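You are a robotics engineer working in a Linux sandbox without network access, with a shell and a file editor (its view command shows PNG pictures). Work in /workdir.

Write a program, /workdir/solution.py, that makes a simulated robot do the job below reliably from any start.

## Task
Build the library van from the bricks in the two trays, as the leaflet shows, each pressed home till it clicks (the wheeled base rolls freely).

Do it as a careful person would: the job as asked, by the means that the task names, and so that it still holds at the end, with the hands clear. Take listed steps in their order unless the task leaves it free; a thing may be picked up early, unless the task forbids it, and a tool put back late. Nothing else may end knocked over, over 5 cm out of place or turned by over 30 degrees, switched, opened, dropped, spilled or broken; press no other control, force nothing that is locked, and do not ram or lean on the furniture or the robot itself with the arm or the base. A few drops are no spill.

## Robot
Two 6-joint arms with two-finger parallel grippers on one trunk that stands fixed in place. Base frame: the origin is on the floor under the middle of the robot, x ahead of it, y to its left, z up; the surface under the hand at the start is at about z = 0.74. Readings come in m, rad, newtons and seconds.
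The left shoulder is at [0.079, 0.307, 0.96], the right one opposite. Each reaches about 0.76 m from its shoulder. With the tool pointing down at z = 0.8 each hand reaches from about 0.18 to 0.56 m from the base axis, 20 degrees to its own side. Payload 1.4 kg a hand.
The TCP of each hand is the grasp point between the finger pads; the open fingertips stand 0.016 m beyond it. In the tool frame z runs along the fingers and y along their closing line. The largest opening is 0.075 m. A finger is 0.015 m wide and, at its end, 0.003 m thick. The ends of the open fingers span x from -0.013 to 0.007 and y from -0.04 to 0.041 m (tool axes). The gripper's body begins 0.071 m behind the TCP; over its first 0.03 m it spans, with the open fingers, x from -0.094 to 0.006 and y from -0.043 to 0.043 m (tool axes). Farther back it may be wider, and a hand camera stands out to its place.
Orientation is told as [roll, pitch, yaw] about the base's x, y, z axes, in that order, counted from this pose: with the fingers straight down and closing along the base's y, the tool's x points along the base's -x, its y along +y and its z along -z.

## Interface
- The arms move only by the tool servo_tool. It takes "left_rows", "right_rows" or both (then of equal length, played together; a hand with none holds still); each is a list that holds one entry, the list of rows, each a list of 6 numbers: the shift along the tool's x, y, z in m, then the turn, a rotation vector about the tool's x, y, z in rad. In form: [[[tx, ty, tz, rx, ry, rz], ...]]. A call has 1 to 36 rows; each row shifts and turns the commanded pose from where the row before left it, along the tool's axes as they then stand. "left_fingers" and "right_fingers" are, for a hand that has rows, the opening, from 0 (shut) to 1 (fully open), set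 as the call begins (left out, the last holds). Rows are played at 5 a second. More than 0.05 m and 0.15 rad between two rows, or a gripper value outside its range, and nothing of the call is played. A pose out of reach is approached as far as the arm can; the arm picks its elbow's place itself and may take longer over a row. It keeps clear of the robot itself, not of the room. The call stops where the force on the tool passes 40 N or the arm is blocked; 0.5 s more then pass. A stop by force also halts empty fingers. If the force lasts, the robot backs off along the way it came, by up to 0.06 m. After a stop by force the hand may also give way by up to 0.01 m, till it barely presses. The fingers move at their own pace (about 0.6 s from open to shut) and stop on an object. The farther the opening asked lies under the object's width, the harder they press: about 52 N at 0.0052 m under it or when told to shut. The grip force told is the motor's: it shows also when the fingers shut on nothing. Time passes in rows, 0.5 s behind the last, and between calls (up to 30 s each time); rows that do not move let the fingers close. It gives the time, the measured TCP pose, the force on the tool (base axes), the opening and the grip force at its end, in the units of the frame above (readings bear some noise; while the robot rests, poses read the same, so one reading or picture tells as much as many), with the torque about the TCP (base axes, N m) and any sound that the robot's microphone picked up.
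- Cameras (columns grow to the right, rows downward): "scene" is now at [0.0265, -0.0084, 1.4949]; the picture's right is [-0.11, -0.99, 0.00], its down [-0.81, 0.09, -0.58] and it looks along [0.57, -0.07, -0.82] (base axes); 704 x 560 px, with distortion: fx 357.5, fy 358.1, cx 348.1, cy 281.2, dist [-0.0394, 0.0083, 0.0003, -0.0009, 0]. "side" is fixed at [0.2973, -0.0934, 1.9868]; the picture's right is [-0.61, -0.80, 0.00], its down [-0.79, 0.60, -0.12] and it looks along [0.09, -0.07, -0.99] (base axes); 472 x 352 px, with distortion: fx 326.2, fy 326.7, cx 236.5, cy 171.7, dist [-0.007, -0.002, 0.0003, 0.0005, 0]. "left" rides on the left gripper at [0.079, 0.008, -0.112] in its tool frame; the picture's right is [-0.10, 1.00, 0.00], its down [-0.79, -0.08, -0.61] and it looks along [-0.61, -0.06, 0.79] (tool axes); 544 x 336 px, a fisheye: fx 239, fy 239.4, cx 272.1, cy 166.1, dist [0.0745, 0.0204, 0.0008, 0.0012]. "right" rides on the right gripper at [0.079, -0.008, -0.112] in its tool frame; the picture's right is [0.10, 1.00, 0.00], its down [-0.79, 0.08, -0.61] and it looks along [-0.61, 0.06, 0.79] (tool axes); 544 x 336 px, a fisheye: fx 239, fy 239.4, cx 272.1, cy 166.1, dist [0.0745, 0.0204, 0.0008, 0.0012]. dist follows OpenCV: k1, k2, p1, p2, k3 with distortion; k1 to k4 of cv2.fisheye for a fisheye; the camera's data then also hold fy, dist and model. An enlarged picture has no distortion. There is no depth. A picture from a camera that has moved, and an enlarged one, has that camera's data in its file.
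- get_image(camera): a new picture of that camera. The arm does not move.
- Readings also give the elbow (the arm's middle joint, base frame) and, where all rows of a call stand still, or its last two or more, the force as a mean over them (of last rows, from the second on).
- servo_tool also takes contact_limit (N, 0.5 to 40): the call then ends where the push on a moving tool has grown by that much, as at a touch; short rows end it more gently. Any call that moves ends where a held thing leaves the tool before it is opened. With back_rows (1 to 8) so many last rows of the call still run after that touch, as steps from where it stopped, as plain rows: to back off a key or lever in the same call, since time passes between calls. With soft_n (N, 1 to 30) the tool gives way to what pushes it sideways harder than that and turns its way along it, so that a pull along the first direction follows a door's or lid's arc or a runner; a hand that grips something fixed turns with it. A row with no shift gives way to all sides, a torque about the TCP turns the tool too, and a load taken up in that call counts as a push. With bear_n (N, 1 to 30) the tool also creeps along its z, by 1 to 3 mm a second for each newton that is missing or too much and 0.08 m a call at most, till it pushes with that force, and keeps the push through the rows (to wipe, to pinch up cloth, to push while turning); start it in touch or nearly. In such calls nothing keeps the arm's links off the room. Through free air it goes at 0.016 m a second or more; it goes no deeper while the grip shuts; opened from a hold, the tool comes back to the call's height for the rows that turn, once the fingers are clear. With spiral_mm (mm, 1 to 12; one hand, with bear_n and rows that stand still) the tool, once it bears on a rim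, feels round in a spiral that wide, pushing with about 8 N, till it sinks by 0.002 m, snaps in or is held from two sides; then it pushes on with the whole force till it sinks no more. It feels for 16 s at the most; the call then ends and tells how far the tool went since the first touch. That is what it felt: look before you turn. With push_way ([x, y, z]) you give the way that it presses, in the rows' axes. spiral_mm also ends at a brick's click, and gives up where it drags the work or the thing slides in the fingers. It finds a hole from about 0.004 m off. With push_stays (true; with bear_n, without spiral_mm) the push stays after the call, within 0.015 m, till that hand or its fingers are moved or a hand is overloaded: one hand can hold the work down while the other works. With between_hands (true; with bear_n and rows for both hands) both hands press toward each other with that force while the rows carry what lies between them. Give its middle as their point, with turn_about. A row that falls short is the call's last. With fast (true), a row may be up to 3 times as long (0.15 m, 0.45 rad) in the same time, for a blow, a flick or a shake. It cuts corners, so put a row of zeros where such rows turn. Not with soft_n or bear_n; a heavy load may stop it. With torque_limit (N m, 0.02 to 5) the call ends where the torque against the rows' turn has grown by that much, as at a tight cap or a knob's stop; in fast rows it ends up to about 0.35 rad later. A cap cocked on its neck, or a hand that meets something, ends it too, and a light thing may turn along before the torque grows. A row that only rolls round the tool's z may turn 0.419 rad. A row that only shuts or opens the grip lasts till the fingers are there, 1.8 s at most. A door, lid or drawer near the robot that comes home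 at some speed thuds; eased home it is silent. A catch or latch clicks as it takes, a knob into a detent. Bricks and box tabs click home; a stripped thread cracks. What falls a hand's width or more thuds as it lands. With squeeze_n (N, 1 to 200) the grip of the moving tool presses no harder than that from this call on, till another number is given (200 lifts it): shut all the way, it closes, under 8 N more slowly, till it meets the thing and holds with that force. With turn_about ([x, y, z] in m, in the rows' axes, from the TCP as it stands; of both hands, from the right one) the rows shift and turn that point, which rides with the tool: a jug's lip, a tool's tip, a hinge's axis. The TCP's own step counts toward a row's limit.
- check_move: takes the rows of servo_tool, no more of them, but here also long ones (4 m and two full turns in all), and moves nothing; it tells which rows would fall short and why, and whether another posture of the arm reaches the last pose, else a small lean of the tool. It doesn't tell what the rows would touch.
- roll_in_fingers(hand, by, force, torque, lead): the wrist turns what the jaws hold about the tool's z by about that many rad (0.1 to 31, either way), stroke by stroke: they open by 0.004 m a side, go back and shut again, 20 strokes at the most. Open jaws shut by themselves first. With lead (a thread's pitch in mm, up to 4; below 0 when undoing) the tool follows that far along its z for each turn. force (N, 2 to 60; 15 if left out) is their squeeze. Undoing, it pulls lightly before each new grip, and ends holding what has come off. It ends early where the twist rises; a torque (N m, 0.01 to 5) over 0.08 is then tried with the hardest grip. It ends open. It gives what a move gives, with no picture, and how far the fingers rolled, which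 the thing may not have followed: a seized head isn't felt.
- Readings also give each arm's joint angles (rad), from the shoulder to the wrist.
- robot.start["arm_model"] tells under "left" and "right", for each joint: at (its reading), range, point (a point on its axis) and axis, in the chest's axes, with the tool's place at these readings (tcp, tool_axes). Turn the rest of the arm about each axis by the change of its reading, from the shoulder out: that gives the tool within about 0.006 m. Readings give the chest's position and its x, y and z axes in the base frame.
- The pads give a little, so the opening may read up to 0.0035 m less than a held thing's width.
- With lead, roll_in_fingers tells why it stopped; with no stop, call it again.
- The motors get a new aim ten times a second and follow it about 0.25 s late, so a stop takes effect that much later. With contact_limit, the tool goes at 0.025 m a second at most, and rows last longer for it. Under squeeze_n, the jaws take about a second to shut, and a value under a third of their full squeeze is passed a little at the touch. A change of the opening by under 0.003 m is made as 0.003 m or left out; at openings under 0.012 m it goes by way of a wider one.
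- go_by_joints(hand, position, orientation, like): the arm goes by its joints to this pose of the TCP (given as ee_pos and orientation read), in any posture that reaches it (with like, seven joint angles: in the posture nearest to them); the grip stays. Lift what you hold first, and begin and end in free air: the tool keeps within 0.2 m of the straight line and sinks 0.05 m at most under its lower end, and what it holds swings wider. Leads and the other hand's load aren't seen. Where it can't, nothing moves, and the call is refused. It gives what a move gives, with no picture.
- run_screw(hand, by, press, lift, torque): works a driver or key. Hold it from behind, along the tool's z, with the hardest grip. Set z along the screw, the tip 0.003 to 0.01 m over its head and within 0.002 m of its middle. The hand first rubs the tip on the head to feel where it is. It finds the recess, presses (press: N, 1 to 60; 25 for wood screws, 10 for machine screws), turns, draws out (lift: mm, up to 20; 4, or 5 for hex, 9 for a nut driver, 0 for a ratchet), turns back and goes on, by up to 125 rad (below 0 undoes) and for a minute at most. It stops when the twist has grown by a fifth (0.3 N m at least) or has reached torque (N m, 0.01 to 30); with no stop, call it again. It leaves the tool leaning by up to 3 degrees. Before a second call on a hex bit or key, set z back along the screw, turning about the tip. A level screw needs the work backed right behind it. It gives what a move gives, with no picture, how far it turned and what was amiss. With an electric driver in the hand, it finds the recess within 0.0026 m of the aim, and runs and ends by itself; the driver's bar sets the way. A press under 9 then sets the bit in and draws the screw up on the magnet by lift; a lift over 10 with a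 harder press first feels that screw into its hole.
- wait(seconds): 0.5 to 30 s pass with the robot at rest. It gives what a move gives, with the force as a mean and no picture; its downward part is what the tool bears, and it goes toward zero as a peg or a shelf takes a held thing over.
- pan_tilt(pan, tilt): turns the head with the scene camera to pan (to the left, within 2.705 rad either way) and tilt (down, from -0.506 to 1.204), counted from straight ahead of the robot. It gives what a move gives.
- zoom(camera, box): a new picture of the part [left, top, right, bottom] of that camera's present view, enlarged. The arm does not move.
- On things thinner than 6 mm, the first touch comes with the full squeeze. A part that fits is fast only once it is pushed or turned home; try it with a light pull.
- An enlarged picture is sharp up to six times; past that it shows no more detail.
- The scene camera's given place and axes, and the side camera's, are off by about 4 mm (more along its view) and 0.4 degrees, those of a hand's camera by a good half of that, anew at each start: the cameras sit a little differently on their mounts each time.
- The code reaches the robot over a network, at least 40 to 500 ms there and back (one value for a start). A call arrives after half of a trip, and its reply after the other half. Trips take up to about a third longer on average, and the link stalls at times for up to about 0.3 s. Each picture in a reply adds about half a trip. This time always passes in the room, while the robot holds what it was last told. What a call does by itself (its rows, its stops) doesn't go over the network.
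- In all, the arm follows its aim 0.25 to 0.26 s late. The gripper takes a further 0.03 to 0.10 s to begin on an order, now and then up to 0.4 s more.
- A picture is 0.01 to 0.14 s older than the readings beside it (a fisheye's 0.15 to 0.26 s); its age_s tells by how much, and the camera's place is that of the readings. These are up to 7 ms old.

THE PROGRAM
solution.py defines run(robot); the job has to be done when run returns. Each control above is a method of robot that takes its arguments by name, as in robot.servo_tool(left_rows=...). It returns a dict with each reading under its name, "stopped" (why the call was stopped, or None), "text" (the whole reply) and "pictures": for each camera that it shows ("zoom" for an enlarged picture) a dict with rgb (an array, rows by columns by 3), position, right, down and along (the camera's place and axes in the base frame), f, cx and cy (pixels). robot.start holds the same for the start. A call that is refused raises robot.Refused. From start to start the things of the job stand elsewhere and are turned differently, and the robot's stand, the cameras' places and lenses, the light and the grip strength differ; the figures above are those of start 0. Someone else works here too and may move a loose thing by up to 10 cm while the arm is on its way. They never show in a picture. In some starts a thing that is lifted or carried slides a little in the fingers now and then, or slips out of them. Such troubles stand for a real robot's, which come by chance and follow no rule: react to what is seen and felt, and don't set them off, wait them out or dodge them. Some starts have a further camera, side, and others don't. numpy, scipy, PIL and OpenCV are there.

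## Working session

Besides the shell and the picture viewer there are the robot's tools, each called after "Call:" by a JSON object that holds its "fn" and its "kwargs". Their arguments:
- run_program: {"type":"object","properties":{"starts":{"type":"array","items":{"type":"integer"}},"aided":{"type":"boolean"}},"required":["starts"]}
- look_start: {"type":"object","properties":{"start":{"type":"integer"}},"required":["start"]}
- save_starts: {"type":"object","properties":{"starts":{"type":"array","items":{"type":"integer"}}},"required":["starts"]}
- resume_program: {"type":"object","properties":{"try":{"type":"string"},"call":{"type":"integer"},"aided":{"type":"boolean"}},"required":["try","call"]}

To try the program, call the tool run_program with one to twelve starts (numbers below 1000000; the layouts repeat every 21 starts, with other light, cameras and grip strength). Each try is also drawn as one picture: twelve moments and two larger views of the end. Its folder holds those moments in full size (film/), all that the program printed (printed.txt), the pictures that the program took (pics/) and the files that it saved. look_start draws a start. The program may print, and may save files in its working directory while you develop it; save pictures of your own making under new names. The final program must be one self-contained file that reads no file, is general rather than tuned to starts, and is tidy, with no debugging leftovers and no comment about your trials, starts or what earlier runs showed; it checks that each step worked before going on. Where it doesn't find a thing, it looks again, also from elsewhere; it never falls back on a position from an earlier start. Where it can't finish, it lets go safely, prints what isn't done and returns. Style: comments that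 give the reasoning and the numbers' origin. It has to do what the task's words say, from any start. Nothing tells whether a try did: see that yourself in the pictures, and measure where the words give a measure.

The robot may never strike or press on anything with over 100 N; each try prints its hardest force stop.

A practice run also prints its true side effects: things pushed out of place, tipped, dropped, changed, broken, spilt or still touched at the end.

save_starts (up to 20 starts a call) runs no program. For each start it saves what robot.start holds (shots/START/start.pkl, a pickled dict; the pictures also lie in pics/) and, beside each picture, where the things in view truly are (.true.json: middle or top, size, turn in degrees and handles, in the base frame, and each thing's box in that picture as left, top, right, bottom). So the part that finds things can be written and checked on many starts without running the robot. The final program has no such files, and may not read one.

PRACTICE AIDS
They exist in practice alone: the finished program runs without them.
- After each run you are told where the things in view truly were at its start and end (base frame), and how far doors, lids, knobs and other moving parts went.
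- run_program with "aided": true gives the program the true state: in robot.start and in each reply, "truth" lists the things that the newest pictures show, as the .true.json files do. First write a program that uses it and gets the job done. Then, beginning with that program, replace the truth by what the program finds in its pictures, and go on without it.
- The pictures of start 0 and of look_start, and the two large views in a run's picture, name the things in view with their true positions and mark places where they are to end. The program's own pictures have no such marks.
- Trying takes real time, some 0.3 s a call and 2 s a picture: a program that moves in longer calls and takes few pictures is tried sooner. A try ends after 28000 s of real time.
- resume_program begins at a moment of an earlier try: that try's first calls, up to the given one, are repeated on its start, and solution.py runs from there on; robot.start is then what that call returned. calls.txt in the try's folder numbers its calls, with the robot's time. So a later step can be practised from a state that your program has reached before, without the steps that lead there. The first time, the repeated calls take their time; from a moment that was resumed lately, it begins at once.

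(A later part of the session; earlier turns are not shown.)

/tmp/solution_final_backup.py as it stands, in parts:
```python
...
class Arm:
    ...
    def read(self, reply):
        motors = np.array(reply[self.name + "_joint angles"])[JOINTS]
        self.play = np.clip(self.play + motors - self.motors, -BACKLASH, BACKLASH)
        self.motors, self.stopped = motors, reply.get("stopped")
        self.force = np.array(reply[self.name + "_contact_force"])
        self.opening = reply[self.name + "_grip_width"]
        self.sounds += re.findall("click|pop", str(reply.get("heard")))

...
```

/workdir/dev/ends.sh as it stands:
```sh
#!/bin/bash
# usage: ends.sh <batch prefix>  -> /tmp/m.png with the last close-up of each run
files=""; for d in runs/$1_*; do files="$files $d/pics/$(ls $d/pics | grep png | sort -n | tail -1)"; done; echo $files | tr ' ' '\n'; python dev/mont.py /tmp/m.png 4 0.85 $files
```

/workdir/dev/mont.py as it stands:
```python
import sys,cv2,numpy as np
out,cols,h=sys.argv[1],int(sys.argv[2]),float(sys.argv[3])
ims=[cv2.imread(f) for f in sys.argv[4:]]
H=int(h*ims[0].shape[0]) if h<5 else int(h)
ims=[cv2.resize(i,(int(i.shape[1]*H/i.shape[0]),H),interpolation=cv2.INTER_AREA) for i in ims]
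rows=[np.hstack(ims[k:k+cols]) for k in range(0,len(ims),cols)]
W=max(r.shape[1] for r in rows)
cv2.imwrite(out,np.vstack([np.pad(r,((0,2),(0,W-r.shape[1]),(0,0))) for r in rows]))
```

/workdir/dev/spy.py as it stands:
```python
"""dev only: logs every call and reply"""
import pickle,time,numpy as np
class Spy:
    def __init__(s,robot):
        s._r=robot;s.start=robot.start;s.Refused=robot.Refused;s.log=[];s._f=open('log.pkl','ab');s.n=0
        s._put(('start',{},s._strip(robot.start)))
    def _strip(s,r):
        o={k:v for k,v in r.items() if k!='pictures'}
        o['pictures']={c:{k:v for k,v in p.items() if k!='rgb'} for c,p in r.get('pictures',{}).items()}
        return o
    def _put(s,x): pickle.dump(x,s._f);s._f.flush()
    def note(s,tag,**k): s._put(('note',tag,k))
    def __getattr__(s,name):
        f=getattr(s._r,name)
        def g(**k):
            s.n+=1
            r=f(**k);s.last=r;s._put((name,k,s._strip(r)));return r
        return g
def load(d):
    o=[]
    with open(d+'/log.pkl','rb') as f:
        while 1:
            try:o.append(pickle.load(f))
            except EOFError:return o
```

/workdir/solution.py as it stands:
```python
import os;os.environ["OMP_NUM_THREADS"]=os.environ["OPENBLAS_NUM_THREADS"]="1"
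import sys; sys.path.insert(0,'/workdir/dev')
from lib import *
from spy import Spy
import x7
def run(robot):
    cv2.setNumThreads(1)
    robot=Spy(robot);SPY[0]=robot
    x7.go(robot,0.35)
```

View /tmp/m.png

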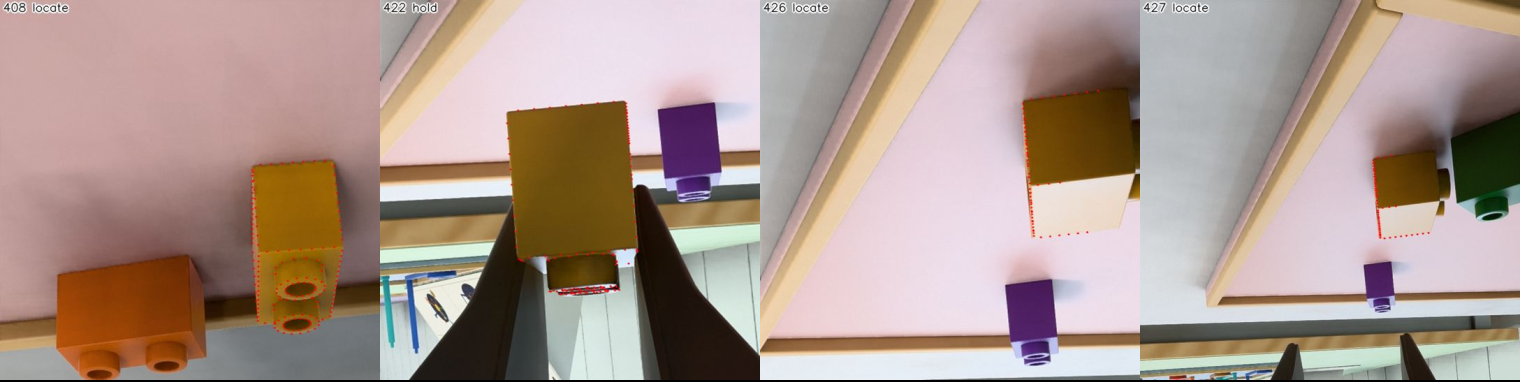

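```bash
cd /workdir && cp -r src dev/src_v11 && python dev/build.py && python -c "import ast;ast.parse(open('solution.py').read())" && diff /tmp/solution_final_backup.py solution.py; grep -n -i -E "open\(|pickle|import os|/workdir|\bstart [0-9]|trial" solution.py; rm -rf runs/052_*/pics runs/054_*/pics; df -h . | tail -1
```

```text
/workdir/solution.py 2829 lines
1698c1698
<         reach = max(reach, 0.025 * rough)
---
>         reach, leeway = max(reach, 0.025 * rough), 0.03 if rough else 0.012
1707c1707
<         if fit.score < (0.2 if part is self.van else 0.25) or not self.has_colour(picture, part, fit, screens):
---
>         if not self.believable(picture, part, fit, screens, leeway):
1722c1722
<         moved = np.linalg.norm((fit.frame - part.frame)[:2, 3]) > (0.03 if rough else 0.012)
---
>         moved = np.linalg.norm((fit.frame - part.frame)[:2, 3]) > leeway
1727a1728,1750
>     def confirm(self, hand, part, reach):
>         """Locate a part that the hand is bound for. The room on the way was only checked for its old place."""
>         before = part.middle
>         self.locate(hand, part, reach)
>         if np.linalg.norm(part.middle - before) > 1.4 * reach:
>             raise Rethink(f"the {part} lies elsewhere than was thought")
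> 
>     def believable(self, picture, part, fit, screens, leeway):
>         """Whether a fit shows the part.
> 
>         When a part has been taken away, its model catches on the van's studs or on a finger's
>         edges. So beyond the leeway from its old place it has to fit well and lie in plain view.
>         """
>         if part is self.van:
>             return fit.score > 0.2
>         found = Part(part.colour, part.kind, fit.frame)
>         if np.linalg.norm(found.middle - part.middle) > leeway:
>             seen, facing = (visible_edges(picture, part.shape, fit.frame, solids) for solids in (screens, None))
>             in_view = picture.holds(picture.project(apply(fit.frame, seen[:, :3]))[0]).sum() / len(facing)
>             if fit.score < FAIR_FIT or in_view < 0.6 or found.overlaps(self.van):
>                 return False
>         return fit.score > 0.25 and self.has_colour(picture, part, fit, screens)
> 
1754,1756c1777,1778
<         if part is self.van:
<             return True
<         inside, hidden = silhouette(picture, part.shape.bodies.moved(fit.frame)), silhouette(picture, screens)
---
>         inside = silhouette(picture, part.shape.bodies.moved(fit.frame))
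>         clear = inside & ~silhouette(picture, screens)      # the rest may be hidden, or lie before a screen
1758,1759c1780,1781
<         def shown(colour):
<             return (inside & ~hidden & self.colour_in(picture, colour)).sum()
---
>         def shown(colour, where=clear):
>             return (where & self.colour_in(picture, colour)).sum()
1761,1762c1783,1785
<         return (shown(part.colour) + (inside & hidden).sum() > inside.sum() / 3
<                 or fit.score > FAIR_FIT and part.colour == max(HUES, key=shown))
---
>         return shown(part.colour, inside) > inside.sum() / 20 and (
>             shown(part.colour) + (inside & ~clear).sum() > inside.sum() / 3
>             or fit.score > FAIR_FIT and part.colour == max(HUES, key=shown))
1793c1816
<         self.locate(hand, part, 0.015)
---
>         self.confirm(hand, part, 0.015)
1801c1824
<             self.locate(hand, part, 5 * MM)
---
>             self.confirm(hand, part, 5 * MM)
2055c2078
<             self.locate(hand, part, reach)
---
>             self.confirm(hand, part, reach)
2095c2118
<         self.locate(hand, part, 0.015)
---
>         self.confirm(hand, part, 0.015)
/dev/vda        252G   11G   71G  14% /
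```

Call:
{"fn": "run_program", "kwargs": {"starts": [168,169,170,171,172,173,174,175,176,177,178,179]}}

```text
start 168: the program ran to its end; ended at 2549 s after 1327 calls; force stops 0; side effects: none; picture: runs/055_start168/film.png
truly, at the start (base frame, m): black wheeled base middle [0.611, -0.098, 0.758], turned 94.0 degrees; teal two-by-four brick middle [0.582, -0.46, 0.758], turned 59.0 degrees; teal two-by-four brick middle [0.58, -0.373, 0.758], turned -9.0 degrees; teal two-by-four brick middle [0.625, 0.245, 0.758], turned -83.0 degrees; teal two-by-four sloped brick middle [0.401, -0.141, 0.752], turned 25.0 degrees; red one-by-two brick middle [0.523, 0.302, 0.758], turned -158.0 degrees; yellow one-by-two brick middle [0.516, 0.121, 0.758], turned 61.0 degrees; blue one-by-two brick middle [0.63, 0.037, 0.752], turned -172.0 degrees; green one-by-two brick middle [0.489, -0.436, 0.758], turned 102.0 degrees; purple one-by-two brick middle [0.352, -0.217, 0.752], turned -141.0 degrees; orange one-by-two brick middle [0.387, 0.195, 0.758], turned -40.0 degrees; white one-by-two window frame middle [0.425, 0.003, 0.761], turned 48.0 degrees; white one-by-two window frame middle [0.364, -0.58, 0.761], turned 34.0 degrees; white one-by-four window frame middle [0.526, -0.212, 0.761], turned 90.0 degrees; white one-by-four window frame middle [0.33, -0.471, 0.761], turned -45.0 degrees; teal two-by-four building plate middle [0.393, 0.423, 0.745], turned 144.0 degrees
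truly, at the end (base frame, m): black wheeled base middle [0.392, -0.171, 0.758], turned 111.0 degrees; teal two-by-four brick middle [0.419, -0.195, 0.784], turned -69.0 degrees; teal two-by-four brick middle [0.389, -0.206, 0.784], turned 111.0 degrees; teal two-by-four brick middle [0.386, -0.156, 0.784], turned 21.0 degrees; teal two-by-four sloped brick middle [0.375, -0.126, 0.784], turned 111.0 degrees; red one-by-two brick middle [0.407, -0.208, 0.803], turned 21.0 degrees; yellow one-by-two brick middle [0.401, -0.193, 0.803], turned 21.0 degrees; blue one-by-two brick middle [0.395, -0.178, 0.803], turned -159.0 degrees; green one-by-two brick middle [0.407, -0.208, 0.822], turned -158.0 degrees; purple one-by-two brick middle [0.401, -0.193, 0.822], turned 21.0 degrees; orange one-by-two brick middle [0.395, -0.178, 0.822], turned -158.0 degrees; white one-by-two window frame middle [0.409, -0.147, 0.812], turned -69.0 degrees; white one-by-two window frame middle [0.364, -0.164, 0.812], turned 111.0 degrees; white one-by-four window frame middle [0.412, -0.223, 0.813], turned -159.0 degrees; white one-by-four window frame middle [0.378, -0.133, 0.812], turned 21.0 degrees; teal two-by-four building plate middle [0.419, -0.195, 0.835], turned 111.0 degrees

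start 169: the program ran to its end; ended at 2903 s after 1320 calls; force stops 0; side effects: none; picture: runs/055_start169/film.png
truly, at the start (base frame, m): black wheeled base middle [0.48, -0.037, 0.758], turned 158.0 degrees; teal two-by-four brick middle [0.669, -0.353, 0.758], turned 177.0 degrees; teal two-by-four brick middle [0.476, -0.413, 0.758], turned 104.0 degrees; teal two-by-four brick middle [0.644, -0.049, 0.752], turned -73.0 degrees; teal two-by-four sloped brick middle [0.352, -0.147, 0.752], turned -48.0 degrees; red one-by-two brick middle [0.576, 0.06, 0.752], turned 20.0 degrees; yellow one-by-two brick middle [0.703, 0.364, 0.752], turned -130.0 degrees; blue one-by-two brick middle [0.592, 0.158, 0.758], turned 80.0 degrees; green one-by-two brick middle [0.641, -0.188, 0.752], turned -40.0 degrees; purple one-by-two brick middle [0.623, -0.421, 0.758], turned -64.0 degrees; orange one-by-two brick middle [0.366, 0.073, 0.752], turned 24.0 degrees; white one-by-two window frame middle [0.33, -0.334, 0.761], turned 108.0 degrees; white one-by-two window frame middle [0.337, -0.384, 0.761], turned -118.0 degrees; white one-by-four window frame middle [0.331, -0.242, 0.761], turned -89.0 degrees; white one-by-four window frame middle [0.437, -0.149, 0.761], turned 14.0 degrees; teal two-by-four building plate middle [0.549, 0.309, 0.751], turned -7.0 degrees
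truly, at the end (base frame, m): black wheeled base middle [0.397, -0.163, 0.758], turned -65.0 degrees; teal two-by-four brick middle [0.398, -0.127, 0.784], turned 115.0 degrees; teal two-by-four brick middle [0.369, -0.141, 0.784], turned 115.0 degrees; teal two-by-four brick middle [0.404, -0.177, 0.784], turned -155.0 degrees; teal two-by-four sloped brick middle [0.417, -0.206, 0.784], turned -65.0 degrees; red one-by-two brick middle [0.38, -0.127, 0.803], turned 25.0 degrees; yellow one-by-two brick middle [0.387, -0.141, 0.803], turned 25.0 degrees; blue one-by-two brick middle [0.394, -0.156, 0.803], turned -155.0 degrees; green one-by-two brick middle [0.38, -0.126, 0.822], turned 25.0 degrees; purple one-by-two brick middle [0.387, -0.141, 0.822], turned -156.0 degrees; orange one-by-two brick middle [0.394, -0.156, 0.822], turned -156.0 degrees; white one-by-two window frame middle [0.382, -0.187, 0.813], turned 115.0 degrees; white one-by-two window frame middle [0.426, -0.167, 0.813], turned 115.0 degrees; white one-by-four window frame middle [0.373, -0.112, 0.813], turned 25.0 degrees; white one-by-four window frame middle [0.414, -0.199, 0.813], turned 25.0 degrees; teal two-by-four building plate middle [0.398, -0.127, 0.835], turned 115.0 degrees
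Starting the step anew: the yellow slope 2x2 has to be taken in another way.

start 170: the program ran to its end; ended at 2336 s after 1310 calls; force stops 0; side effects: none; picture: runs/055_start170/film.png
truly, at the start (base frame, m): black wheeled base middle [0.463, 0.006, 0.758], turned -157.0 degrees; teal two-by-four brick middle [0.54, -0.123, 0.752], turned -123.0 degrees; teal two-by-four brick middle [0.298, -0.518, 0.752], turned 3.0 degrees; teal two-by-four brick middle [0.653, -0.009, 0.752], turned 72.0 degrees; teal two-by-four sloped brick middle [0.315, -0.09, 0.752], turned 2.0 degrees; red one-by-two brick middle [0.459, 0.25, 0.758], turned -22.0 degrees; yellow one-by-two brick middle [0.49, 0.477, 0.752], turned 81.0 degrees; blue one-by-two brick middle [0.435, 0.325, 0.758], turned -174.0 degrees; green one-by-two brick middle [0.436, -0.458, 0.752], turned -101.0 degrees; purple one-by-two brick middle [0.58, -0.036, 0.752], turned 76.0 degrees; orange one-by-two brick middle [0.333, 0.201, 0.758], turned -31.0 degrees; white one-by-two window frame middle [0.43, -0.092, 0.761], turned 16.0 degrees; white one-by-two window frame middle [0.324, -0.471, 0.761], turned 151.0 degrees; white one-by-four window frame middle [0.554, -0.286, 0.767], turned -86.0 degrees; white one-by-four window frame middle [0.386, -0.289, 0.767], turned 96.0 degrees; teal two-by-four building plate middle [0.581, 0.369, 0.751], turned 81.0 degrees
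truly, at the end (base frame, m): black wheeled base middle [0.335, 0.036, 0.758], turned -132.0 degrees; teal two-by-four brick middle [0.326, 0.002, 0.784], turned -132.0 degrees; teal two-by-four brick middle [0.302, 0.023, 0.784], turned 49.0 degrees; teal two-by-four brick middle [0.345, 0.048, 0.784], turned 138.0 degrees; teal two-by-four sloped brick middle [0.367, 0.072, 0.784], turned 48.0 degrees; red one-by-two brick middle [0.308, 0.006, 0.803], turned -42.0 degrees; yellow one-by-two brick middle [0.319, 0.018, 0.803], turned 138.0 degrees; blue one-by-two brick middle [0.329, 0.03, 0.803], turned -42.0 degrees; green one-by-two brick middle [0.308, 0.006, 0.822], turned -42.0 degrees; purple one-by-two brick middle [0.319, 0.018, 0.822], turned 138.0 degrees; orange one-by-two brick middle [0.329, 0.03, 0.822], turned -42.0 degrees; white one-by-two window frame middle [0.363, 0.032, 0.813], turned 49.0 degrees; white one-by-two window frame middle [0.328, 0.064, 0.813], turned 48.0 degrees; white one-by-four window frame middle [0.298, -0.006, 0.813], turned -41.0 degrees; white one-by-four window frame middle [0.361, 0.066, 0.813], turned 138.0 degrees; teal two-by-four building plate middle [0.326, 0.002, 0.835], turned 49.0 degrees
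Starting the step anew: the yellow brick 1x2 is not where it was.
Starting the step anew: the left hand does not get to the white window 1x4.

start 171: the program ran to its end; ended at 2783 s after 1285 calls; force stops 0; side effects: none; picture: runs/055_start171/film.png
truly, at the start (base frame, m): black wheeled base middle [0.51, 0.001, 0.758], turned -91.0 degrees; teal two-by-four brick middle [0.285, -0.397, 0.752], turned -103.0 degrees; teal two-by-four brick middle [0.576, -0.271, 0.758], turned 135.0 degrees; teal two-by-four brick middle [0.382, -0.026, 0.752], turned 30.0 degrees; teal two-by-four sloped brick middle [0.495, -0.118, 0.752], turned 162.0 degrees; red one-by-two brick middle [0.573, 0.391, 0.758], turned -9.0 degrees; yellow one-by-two brick middle [0.51, 0.373, 0.758], turned -24.0 degrees; blue one-by-two brick middle [0.617, 0.083, 0.752], turned 75.0 degrees; green one-by-two brick middle [0.387, 0.041, 0.752], turned 15.0 degrees; purple one-by-two brick middle [0.575, -0.423, 0.758], turned -24.0 degrees; orange one-by-two brick middle [0.341, 0.36, 0.758], turned -35.0 degrees; white one-by-two window frame middle [0.313, -0.005, 0.761], turned 120.0 degrees; white one-by-two window frame middle [0.28, -0.173, 0.761], turned -123.0 degrees; white one-by-four window frame middle [0.609, -0.068, 0.761], turned -17.0 degrees; white one-by-four window frame middle [0.468, -0.313, 0.767], turned -58.0 degrees; teal two-by-four building plate middle [0.544, 0.492, 0.745], turned -149.0 degrees
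truly, at the end (base frame, m): black wheeled base middle [0.376, -0.136, 0.758], turned -60.0 degrees; teal two-by-four brick middle [0.405, -0.156, 0.784], turned -60.0 degrees; teal two-by-four brick middle [0.368, -0.122, 0.784], turned 30.0 degrees; teal two-by-four brick middle [0.378, -0.172, 0.784], turned -60.0 degrees; teal two-by-four sloped brick middle [0.352, -0.094, 0.784], turned 120.0 degrees; red one-by-two brick middle [0.395, -0.17, 0.803], turned 30.0 degrees; yellow one-by-two brick middle [0.387, -0.157, 0.803], turned 30.0 degrees; blue one-by-two brick middle [0.38, -0.143, 0.803], turned 30.0 degrees; green one-by-two brick middle [0.395, -0.17, 0.822], turned -150.0 degrees; purple one-by-two brick middle [0.387, -0.157, 0.822], turned -150.0 degrees; orange one-by-two brick middle [0.379, -0.143, 0.822], turned -150.0 degrees; white one-by-two window frame middle [0.347, -0.134, 0.813], turned -60.0 degrees; white one-by-two window frame middle [0.388, -0.11, 0.813], turned -60.0 degrees; white one-by-four window frame middle [0.403, -0.184, 0.813], turned -150.0 degrees; white one-by-four window frame middle [0.356, -0.101, 0.813], turned 30.0 degrees; teal two-by-four building plate middle [0.405, -0.156, 0.835], turned -60.0 degrees
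Starting the step anew: the teal brick 2x4 is not where it was.
Starting the step anew: the white window 1x4 is not where it was.

start 172: the program ran to its end; ended at 2722 s after 1316 calls; force stops 0; side effects: none; picture: runs/055_start172/film.png
truly, at the start (base frame, m): black wheeled base middle [0.548, -0.062, 0.758], turned 174.0 degrees; teal two-by-four brick middle [0.602, -0.461, 0.758], turned 32.0 degrees; teal two-by-four brick middle [0.564, -0.173, 0.752], turned 98.0 degrees; teal two-by-four brick middle [0.288, 0.106, 0.752], turned -153.0 degrees; teal two-by-four sloped brick middle [0.295, -0.425, 0.752], turned -170.0 degrees; red one-by-two brick middle [0.543, 0.444, 0.752], turned -97.0 degrees; yellow one-by-two brick middle [0.609, 0.309, 0.758], turned 178.0 degrees; blue one-by-two brick middle [0.502, 0.18, 0.758], turned -134.0 degrees; green one-by-two brick middle [0.418, -0.148, 0.752], turned -51.0 degrees; purple one-by-two brick middle [0.452, -0.441, 0.758], turned -59.0 degrees; orange one-by-two brick middle [0.635, 0.272, 0.758], turned -83.0 degrees; white one-by-two window frame middle [0.499, -0.182, 0.761], turned 59.0 degrees; white one-by-two window frame middle [0.261, -0.309, 0.761], turned 30.0 degrees; white one-by-four window frame middle [0.573, -0.334, 0.767], turned -8.0 degrees; white one-by-four window frame middle [0.605, -0.286, 0.767], turned -162.0 degrees; teal two-by-four building plate middle [0.367, 0.475, 0.745], turned 154.0 degrees
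truly, at the end (base frame, m): black wheeled base middle [0.337, -0.125, 0.758], turned -59.0 degrees; teal two-by-four brick middle [0.346, -0.138, 0.784], turned -149.0 degrees; teal two-by-four brick middle [0.334, -0.089, 0.784], turned 121.0 degrees; teal two-by-four brick middle [0.307, -0.105, 0.784], turned 121.0 degrees; teal two-by-four sloped brick middle [0.362, -0.166, 0.784], turned -59.0 degrees; red one-by-two brick middle [0.317, -0.09, 0.803], turned 31.0 degrees; yellow one-by-two brick middle [0.325, -0.104, 0.803], turned 31.0 degrees; blue one-by-two brick middle [0.333, -0.118, 0.803], turned -149.0 degrees; green one-by-two brick middle [0.317, -0.09, 0.822], turned 31.0 degrees; purple one-by-two brick middle [0.325, -0.104, 0.822], turned -149.0 degrees; orange one-by-two brick middle [0.333, -0.118, 0.822], turned 31.0 degrees; white one-by-two window frame middle [0.325, -0.151, 0.813], turned -59.0 degrees; white one-by-two window frame middle [0.366, -0.126, 0.813], turned -59.0 degrees; white one-by-four window frame middle [0.358, -0.159, 0.813], turned 31.0 degrees; white one-by-four window frame middle [0.308, -0.077, 0.813], turned -149.0 degrees; teal two-by-four building plate middle [0.334, -0.089, 0.835], turned 121.0 degrees

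start 173: the program ran to its end; ended at 2604 s after 1367 calls; force stops 0; side effects: none; picture: runs/055_start173/film.png
truly, at the start (base frame, m): black wheeled base middle [0.598, 0.042, 0.758], turned 13.0 degrees; teal two-by-four brick middle [0.647, -0.069, 0.752], turned 89.0 degrees; teal two-by-four brick middle [0.433, 0.101, 0.752], turned -176.0 degrees; teal two-by-four brick middle [0.354, 0.174, 0.752], turned -143.0 degrees; teal two-by-four sloped brick middle [0.514, -0.344, 0.758], turned 136.0 degrees; red one-by-two brick middle [0.443, 0.153, 0.752], turned 69.0 degrees; yellow one-by-two brick middle [0.549, 0.145, 0.752], turned -168.0 degrees; blue one-by-two brick middle [0.532, 0.246, 0.758], turned 61.0 degrees; green one-by-two brick middle [0.335, -0.108, 0.752], turned 89.0 degrees; purple one-by-two brick middle [0.62, -0.226, 0.758], turned -164.0 degrees; orange one-by-two brick middle [0.326, 0.576, 0.752], turned 109.0 degrees; white one-by-two window frame middle [0.379, -0.193, 0.767], turned -106.0 degrees; white one-by-two window frame middle [0.399, -0.077, 0.761], turned -111.0 degrees; white one-by-four window frame middle [0.458, 0.001, 0.761], turned -105.0 degrees; white one-by-four window frame middle [0.42, -0.461, 0.761], turned 110.0 degrees; teal two-by-four building plate middle [0.505, 0.412, 0.751], turned -16.0 degrees
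truly, at the end (base frame, m): black wheeled base middle [0.407, 0.134, 0.758], turned -119.0 degrees; teal two-by-four brick middle [0.399, 0.12, 0.784], turned 151.0 degrees; teal two-by-four brick middle [0.409, 0.17, 0.784], turned -119.0 degrees; teal two-by-four brick middle [0.437, 0.154, 0.784], turned -119.0 degrees; teal two-by-four sloped brick middle [0.384, 0.092, 0.784], turned -119.0 degrees; red one-by-two brick middle [0.427, 0.169, 0.803], turned 151.0 degrees; yellow one-by-two brick middle [0.419, 0.155, 0.803], turned -29.0 degrees; blue one-by-two brick middle [0.411, 0.141, 0.803], turned -29.0 degrees; green one-by-two brick middle [0.427, 0.169, 0.822], turned 150.0 degrees; purple one-by-two brick middle [0.419, 0.155, 0.822], turned 150.0 degrees; orange one-by-two brick middle [0.411, 0.141, 0.822], turned -29.0 degrees; white one-by-two window frame middle [0.42, 0.108, 0.812], turned 61.0 degrees; white one-by-two window frame middle [0.378, 0.132, 0.813], turned 61.0 degrees; white one-by-four window frame middle [0.434, 0.183, 0.813], turned 151.0 degrees; white one-by-four window frame middle [0.388, 0.099, 0.813], turned -29.0 degrees; teal two-by-four building plate middle [0.409, 0.17, 0.835], turned -119.0 degrees
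Starting the step anew: the teal brick 2x4 is not where it was.
Starting the step anew: the teal brick 2x4 has to be taken in another way.
Starting the step anew: the left hand does not get to the teal brick 2x4.
Starting the step anew: the orange brick 1x2 is not where it was.

start 174: the program ran to its end; ended at 2785 s after 1572 calls; force stops 0; side effects: none; picture: runs/055_start174/film.png
truly, at the start (base frame, m): black wheeled base middle [0.55, 0.068, 0.758], turned -93.0 degrees; teal two-by-four brick middle [0.699, 0.037, 0.752], turned -77.0 degrees; teal two-by-four brick middle [0.65, -0.321, 0.758], turned 53.0 degrees; teal two-by-four brick middle [0.581, 0.408, 0.758], turned 135.0 degrees; teal two-by-four sloped brick middle [0.544, -0.072, 0.752], turned 129.0 degrees; red one-by-two brick middle [0.661, 0.405, 0.758], turned 52.0 degrees; yellow one-by-two brick middle [0.355, 0.462, 0.752], turned -49.0 degrees; blue one-by-two brick middle [0.459, 0.34, 0.758], turned -21.0 degrees; green one-by-two brick middle [0.34, 0.017, 0.752], turned 177.0 degrees; purple one-by-two brick middle [0.39, -0.447, 0.752], turned -159.0 degrees; orange one-by-two brick middle [0.528, 0.222, 0.758], turned -163.0 degrees; white one-by-two window frame middle [0.448, -0.085, 0.761], turned -65.0 degrees; white one-by-two window frame middle [0.458, -0.289, 0.767], turned 128.0 degrees; white one-by-four window frame middle [0.358, -0.045, 0.761], turned -116.0 degrees; white one-by-four window frame middle [0.454, -0.004, 0.761], turned -123.0 degrees; teal two-by-four building plate middle [0.68, 0.314, 0.751], turned -178.0 degrees
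truly, at the end (base frame, m): black wheeled base middle [0.384, 0.081, 0.758], turned -122.0 degrees; teal two-by-four brick middle [0.393, 0.095, 0.784], turned -32.0 degrees; teal two-by-four brick middle [0.38, 0.046, 0.784], turned 57.0 degrees; teal two-by-four brick middle [0.354, 0.063, 0.784], turned 58.0 degrees; teal two-by-four sloped brick middle [0.41, 0.122, 0.784], turned 58.0 degrees; red one-by-two brick middle [0.363, 0.047, 0.803], turned -32.0 degrees; yellow one-by-two brick middle [0.371, 0.061, 0.803], turned -33.0 degrees; blue one-by-two brick middle [0.38, 0.074, 0.803], turned -33.0 degrees; green one-by-two brick middle [0.363, 0.047, 0.822], turned -32.0 degrees; purple one-by-two brick middle [0.371, 0.061, 0.822], turned -33.0 degrees; orange one-by-two brick middle [0.38, 0.074, 0.822], turned -32.0 degrees; white one-by-two window frame middle [0.413, 0.082, 0.812], turned 58.0 degrees; white one-by-two window frame middle [0.373, 0.108, 0.813], turned -123.0 degrees; white one-by-four window frame middle [0.406, 0.115, 0.812], turned 148.0 degrees; white one-by-four window frame middle [0.354, 0.034, 0.813], turned 148.0 degrees; teal two-by-four building plate middle [0.381, 0.046, 0.835], turned 57.0 degrees
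Starting the step anew: the teal brick 2x4 has to be taken in another way.

start 175: the program ran to its end; ended at 2819 s after 1372 calls; force stops 0; side effects: none; picture: runs/055_start175/film.png
truly, at the start (base frame, m): black wheeled base middle [0.509, -0.059, 0.758], turned -57.0 degrees; teal two-by-four brick middle [0.452, -0.501, 0.758], turned -104.0 degrees; teal two-by-four brick middle [0.485, -0.335, 0.758], turned 157.0 degrees; teal two-by-four brick middle [0.379, 0.197, 0.758], turned 134.0 degrees; teal two-by-four sloped brick middle [0.611, -0.315, 0.758], turned -132.0 degrees; red one-by-two brick middle [0.353, 0.418, 0.752], turned 105.0 degrees; yellow one-by-two brick middle [0.585, 0.076, 0.758], turned -4.0 degrees; blue one-by-two brick middle [0.267, 0.121, 0.752], turned 112.0 degrees; green one-by-two brick middle [0.301, -0.558, 0.752], turned -15.0 degrees; purple one-by-two brick middle [0.36, -0.249, 0.752], turned 156.0 degrees; orange one-by-two brick middle [0.382, 0.082, 0.758], turned 179.0 degrees; white one-by-two window frame middle [0.302, -0.314, 0.761], turned -136.0 degrees; white one-by-two window frame middle [0.287, -0.398, 0.761], turned -117.0 degrees; white one-by-four window frame middle [0.541, -0.336, 0.767], turned 92.0 degrees; white one-by-four window frame middle [0.449, -0.185, 0.761], turned -32.0 degrees; teal two-by-four building plate middle [0.271, 0.377, 0.745], turned 83.0 degrees
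truly, at the end (base frame, m): black wheeled base middle [0.4, -0.211, 0.758], turned -72.0 degrees; teal two-by-four brick middle [0.395, -0.246, 0.784], turned 108.0 degrees; teal two-by-four brick middle [0.395, -0.196, 0.784], turned -162.0 degrees; teal two-by-four brick middle [0.425, -0.236, 0.784], turned 108.0 degrees; teal two-by-four sloped brick middle [0.385, -0.165, 0.784], turned 108.0 degrees; red one-by-two brick middle [0.413, -0.249, 0.803], turned -161.0 degrees; yellow one-by-two brick middle [0.408, -0.234, 0.803], turned 18.0 degrees; blue one-by-two brick middle [0.403, -0.219, 0.803], turned -161.0 degrees; green one-by-two brick middle [0.413, -0.249, 0.822], turned 19.0 degrees; purple one-by-two brick middle [0.408, -0.234, 0.822], turned -162.0 degrees; orange one-by-two brick middle [0.403, -0.219, 0.822], turned 19.0 degrees; white one-by-two window frame middle [0.372, -0.203, 0.813], turned -72.0 degrees; white one-by-two window frame middle [0.418, -0.188, 0.813], turned -71.0 degrees; white one-by-four window frame middle [0.418, -0.264, 0.813], turned 18.0 degrees; white one-by-four window frame middle [0.388, -0.173, 0.812], turned 18.0 degrees; teal two-by-four building plate middle [0.425, -0.236, 0.835], turned -72.0 degrees
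Starting the step anew: the teal brick 2x4 lies elsewhere than was thought.
Starting the step anew: the red brick 1x2 lies elsewhere than was thought.

start 176: the program ran to its end; ended at 2623 s after 1382 calls; force stops 0; side effects: none; picture: runs/055_start176/film.png
truly, at the start (base frame, m): black wheeled base middle [0.58, 0.006, 0.758], turned 165.0 degrees; teal two-by-four brick middle [0.553, -0.528, 0.752], turned -28.0 degrees; teal two-by-four brick middle [0.646, -0.339, 0.758], turned -79.0 degrees; teal two-by-four brick middle [0.609, 0.338, 0.758], turned -76.0 degrees; teal two-by-four sloped brick middle [0.43, 0.005, 0.752], turned -179.0 degrees; red one-by-two brick middle [0.68, 0.4, 0.758], turned -156.0 degrees; yellow one-by-two brick middle [0.575, 0.253, 0.758], turned -77.0 degrees; blue one-by-two brick middle [0.374, 0.374, 0.752], turned 158.0 degrees; green one-by-two brick middle [0.432, -0.215, 0.758], turned 148.0 degrees; purple one-by-two brick middle [0.431, -0.354, 0.758], turned 78.0 degrees; orange one-by-two brick middle [0.56, 0.407, 0.758], turned 169.0 degrees; white one-by-two window frame middle [0.531, -0.088, 0.761], turned 141.0 degrees; white one-by-two window frame middle [0.361, -0.37, 0.761], turned 89.0 degrees; white one-by-four window frame middle [0.576, -0.32, 0.767], turned -174.0 degrees; white one-by-four window frame middle [0.701, 0.011, 0.761], turned -57.0 degrees; teal two-by-four building plate middle [0.595, 0.133, 0.745], turned -115.0 degrees
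truly, at the end (base frame, m): black wheeled base middle [0.468, -0.27, 0.764], turned -87.0 degrees; teal two-by-four brick middle [0.45, -0.239, 0.79], turned -87.0 degrees; teal two-by-four brick middle [0.469, -0.286, 0.79], turned 3.0 degrees; teal two-by-four brick middle [0.482, -0.237, 0.79], turned 93.0 degrees; teal two-by-four sloped brick middle [0.47, -0.318, 0.79], turned -87.0 degrees; red one-by-two brick middle [0.466, -0.23, 0.809], turned -177.0 degrees; yellow one-by-two brick middle [0.466, -0.246, 0.809], turned -177.0 degrees; blue one-by-two brick middle [0.467, -0.262, 0.809], turned -177.0 degrees; green one-by-two brick middle [0.466, -0.23, 0.828], turned -177.0 degrees; purple one-by-two brick middle [0.466, -0.246, 0.828], turned 3.0 degrees; orange one-by-two brick middle [0.467, -0.262, 0.828], turned -177.0 degrees; white one-by-two window frame middle [0.493, -0.285, 0.819], turned -87.0 degrees; white one-by-two window frame middle [0.445, -0.288, 0.819], turned 93.0 degrees; white one-by-four window frame middle [0.47, -0.31, 0.819], turned 3.0 degrees; white one-by-four window frame middle [0.465, -0.214, 0.819], turned 3.0 degrees; teal two-by-four building plate middle [0.482, -0.237, 0.841], turned 93.0 degrees

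start 177: the program ran to its end; ended at 2231 s after 1256 calls; force stops 0; side effects: none; picture: runs/055_start177/film.png
truly, at the start (base frame, m): black wheeled base middle [0.498, 0.054, 0.758], turned -87.0 degrees; teal two-by-four brick middle [0.521, -0.1, 0.752], turned 19.0 degrees; teal two-by-four brick middle [0.588, -0.358, 0.758], turned -21.0 degrees; teal two-by-four brick middle [0.461, 0.329, 0.758], turned -158.0 degrees; teal two-by-four sloped brick middle [0.276, -0.195, 0.752], turned -47.0 degrees; red one-by-two brick middle [0.352, 0.422, 0.758], turned -174.0 degrees; yellow one-by-two brick middle [0.543, 0.182, 0.752], turned 86.0 degrees; blue one-by-two brick middle [0.518, 0.549, 0.752], turned -90.0 degrees; green one-by-two brick middle [0.609, -0.26, 0.758], turned -57.0 degrees; purple one-by-two brick middle [0.567, -0.245, 0.758], turned -118.0 degrees; orange one-by-two brick middle [0.474, 0.399, 0.758], turned -37.0 degrees; white one-by-two window frame middle [0.306, -0.098, 0.761], turned 108.0 degrees; white one-by-two window frame middle [0.339, 0.053, 0.761], turned 164.0 degrees; white one-by-four window frame middle [0.335, -0.046, 0.761], turned -174.0 degrees; white one-by-four window frame middle [0.39, 0.116, 0.761], turned -67.0 degrees; teal two-by-four building plate middle [0.566, 0.373, 0.751], turned -99.0 degrees
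truly, at the end (base frame, m): black wheeled base middle [0.366, 0.135, 0.758], turned 56.0 degrees; teal two-by-four brick middle [0.397, 0.153, 0.784], turned 56.0 degrees; teal two-by-four brick middle [0.357, 0.122, 0.784], turned 146.0 degrees; teal two-by-four brick middle [0.37, 0.171, 0.784], turned -124.0 degrees; teal two-by-four sloped brick middle [0.339, 0.095, 0.784], turned -124.0 degrees; red one-by-two brick middle [0.388, 0.168, 0.803], turned 146.0 degrees; yellow one-by-two brick middle [0.379, 0.155, 0.803], turned -34.0 degrees; blue one-by-two brick middle [0.37, 0.142, 0.803], turned 146.0 degrees; green one-by-two brick middle [0.388, 0.168, 0.822], turned 145.0 degrees; purple one-by-two brick middle [0.379, 0.155, 0.822], turned 146.0 degrees; orange one-by-two brick middle [0.37, 0.142, 0.822], turned 145.0 degrees; white one-by-two window frame middle [0.376, 0.108, 0.812], turned -124.0 degrees; white one-by-two window frame middle [0.337, 0.135, 0.812], turned 56.0 degrees; white one-by-four window frame middle [0.397, 0.181, 0.813], turned -34.0 degrees; white one-by-four window frame middle [0.343, 0.102, 0.813], turned 146.0 degrees; teal two-by-four building plate middle [0.397, 0.152, 0.835], turned -124.0 degrees
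Starting the step anew: the left hand does not get to the yellow slope 2x2.

start 178: the program ran to its end; ended at 2326 s after 1328 calls; force stops 0; side effects: none; picture: runs/055_start178/film.png
truly, at the start (base frame, m): black wheeled base middle [0.525, 0.053, 0.758], turned 10.0 degrees; teal two-by-four brick middle [0.582, -0.355, 0.758], turned -175.0 degrees; teal two-by-four brick middle [0.5, -0.435, 0.752], turned -113.0 degrees; teal two-by-four brick middle [0.367, -0.011, 0.752], turned 83.0 degrees; teal two-by-four sloped brick middle [0.655, 0.004, 0.752], turned 10.0 degrees; red one-by-two brick middle [0.37, 0.539, 0.752], turned 9.0 degrees; yellow one-by-two brick middle [0.542, 0.278, 0.758], turned 175.0 degrees; blue one-by-two brick middle [0.631, 0.441, 0.758], turned 74.0 degrees; green one-by-two brick middle [0.391, -0.465, 0.752], turned -125.0 degrees; purple one-by-two brick middle [0.654, -0.066, 0.752], turned 169.0 degrees; orange one-by-two brick middle [0.324, 0.469, 0.752], turned -77.0 degrees; white one-by-two window frame middle [0.548, -0.312, 0.767], turned 179.0 degrees; white one-by-two window frame middle [0.449, -0.236, 0.767], turned -2.0 degrees; white one-by-four window frame middle [0.453, -0.188, 0.767], turned -9.0 degrees; white one-by-four window frame middle [0.507, -0.051, 0.761], turned 175.0 degrees; teal two-by-four building plate middle [0.464, 0.573, 0.745], turned 29.0 degrees
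truly, at the end (base frame, m): black wheeled base middle [0.415, 0.136, 0.758], turned -120.0 degrees; teal two-by-four brick middle [0.407, 0.123, 0.784], turned -30.0 degrees; teal two-by-four brick middle [0.445, 0.156, 0.784], turned -120.0 degrees; teal two-by-four brick middle [0.417, 0.172, 0.784], turned 60.0 degrees; teal two-by-four sloped brick middle [0.391, 0.095, 0.784], turned -120.0 degrees; red one-by-two brick middle [0.435, 0.171, 0.803], turned -30.0 degrees; yellow one-by-two brick middle [0.427, 0.157, 0.803], turned 150.0 degrees; blue one-by-two brick middle [0.419, 0.143, 0.803], turned -30.0 degrees; green one-by-two brick middle [0.435, 0.171, 0.822], turned 150.0 degrees; purple one-by-two brick middle [0.427, 0.157, 0.822], turned 150.0 degrees; orange one-by-two brick middle [0.419, 0.143, 0.822], turned 149.0 degrees; white one-by-two window frame middle [0.428, 0.111, 0.813], turned -120.0 degrees; white one-by-two window frame middle [0.386, 0.135, 0.813], turned 60.0 degrees; white one-by-four window frame middle [0.395, 0.102, 0.812], turned 150.0 degrees; white one-by-four window frame middle [0.443, 0.185, 0.813], turned 150.0 degrees; teal two-by-four building plate middle [0.445, 0.156, 0.835], turned 60.0 degrees
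Starting the step anew: the red brick 1x2 is not where it was.

start 179: the program ran to its end; ended at 2256 s after 1250 calls; force stops 0; side effects: none; picture: runs/055_start179/film.png
truly, at the start (base frame, m): black wheeled base middle [0.58, -0.123, 0.758], turned 158.0 degrees; teal two-by-four brick middle [0.59, -0.433, 0.758], turned 141.0 degrees; teal two-by-four brick middle [0.509, -0.321, 0.758], turned -96.0 degrees; teal two-by-four brick middle [0.412, -0.028, 0.752], turned 114.0 degrees; teal two-by-four sloped brick middle [0.595, -0.323, 0.758], turned -113.0 degrees; red one-by-two brick middle [0.532, 0.284, 0.758], turned 103.0 degrees; yellow one-by-two brick middle [0.332, -0.069, 0.752], turned 155.0 degrees; blue one-by-two brick middle [0.427, 0.376, 0.752], turned -152.0 degrees; green one-by-two brick middle [0.546, -0.507, 0.758], turned 1.0 degrees; purple one-by-two brick middle [0.393, -0.203, 0.752], turned -160.0 degrees; orange one-by-two brick middle [0.288, 0.05, 0.752], turned 169.0 degrees; white one-by-two window frame middle [0.396, -0.144, 0.761], turned -30.0 degrees; white one-by-two window frame middle [0.301, -0.576, 0.761], turned -140.0 degrees; white one-by-four window frame middle [0.464, -0.199, 0.761], turned -82.0 degrees; white one-by-four window frame middle [0.485, -0.449, 0.767], turned 146.0 degrees; teal two-by-four building plate middle [0.554, 0.159, 0.751], turned 24.0 degrees
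truly, at the end (base frame, m): black wheeled base middle [0.356, -0.112, 0.758], turned -63.0 degrees; teal two-by-four brick middle [0.364, -0.126, 0.784], turned 27.0 degrees; teal two-by-four brick middle [0.328, -0.09, 0.784], turned 117.0 degrees; teal two-by-four brick middle [0.356, -0.076, 0.784], turned 117.0 degrees; teal two-by-four sloped brick middle [0.378, -0.155, 0.784], turned -63.0 degrees; red one-by-two brick middle [0.338, -0.076, 0.803], turned -153.0 degrees; yellow one-by-two brick middle [0.346, -0.09, 0.803], turned 27.0 degrees; blue one-by-two brick middle [0.353, -0.105, 0.803], turned -153.0 degrees; green one-by-two brick middle [0.338, -0.076, 0.822], turned -153.0 degrees; purple one-by-two brick middle [0.346, -0.09, 0.822], turned 27.0 degrees; orange one-by-two brick middle [0.353, -0.105, 0.822], turned 26.0 degrees; white one-by-two window frame middle [0.342, -0.137, 0.813], turned 117.0 degrees; white one-by-two window frame middle [0.385, -0.115, 0.813], turned 117.0 degrees; white one-by-four window frame middle [0.375, -0.147, 0.813], turned 27.0 degrees; white one-by-four window frame middle [0.331, -0.062, 0.813], turned 27.0 degrees; teal two-by-four building plate middle [0.356, -0.076, 0.835], turned 117.0 degrees
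Starting the step anew: the teal plate 2x4 is not where it was.
```

```bash
cd /workdir && wc -l solution.py && cmp solution.py runs/055_start168/solution.py && echo "same file as run" ; grep -l "Not done" runs/055_*/printed.txt; bash dev/ends.sh 055 >/dev/null; python -c "
import cv2
cv2.imwrite('/tmp/m.png',cv2.resize(cv2.imread('/tmp/m.png'),None,fx=.65,fy=.65,interpolation=cv2.INTER_AREA))"
```

```text
2828 solution.py
same file as run
```

View /tmp/m.png

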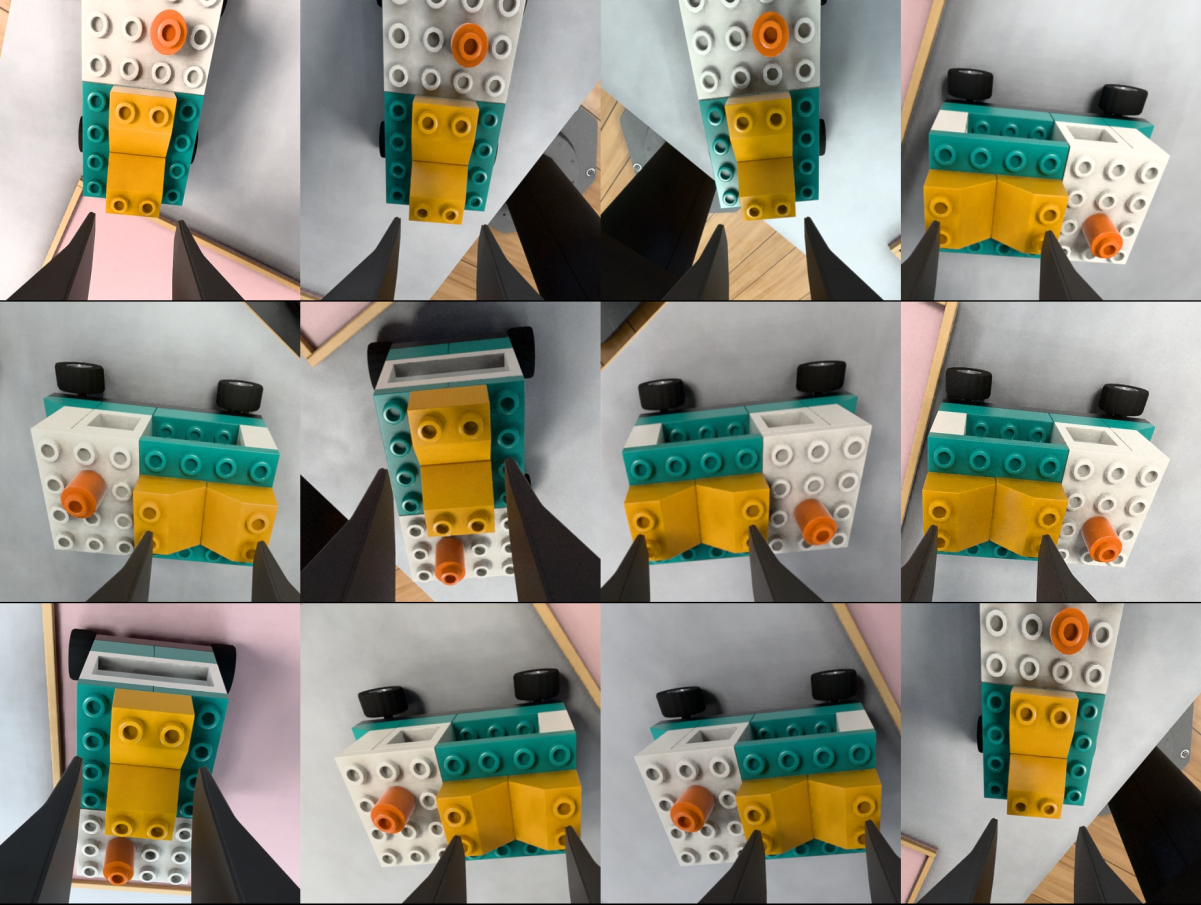

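```bash
cd /workdir && wc -l solution.py && md5sum solution.py && cp solution.py /tmp/solution_final.py && python dev/build.py && cmp solution.py /tmp/solution_final.py && echo same && ls | head -50 && ls tries 2>/dev/null | tail -5; cat dev/ends.sh
```

```text
2828 solution.py
cc37a9fbdb31770d0a4c8990a7990c0f  solution.py
/workdir/solution.py 2829 lines
same
dev
pics
runs
shots
solution.py
src
start0
#!/bin/bash
# usage: ends.sh <batch prefix>  -> /tmp/m.png with the last close-up of each run
files=""; for d in runs/$1_*; do files="$files $d/pics/$(ls $d/pics | grep png | sort -n | tail -1)"; done; echo $files | tr ' ' '\n'; python dev/mont.py /tmp/m.png 4 0.85 $files
```

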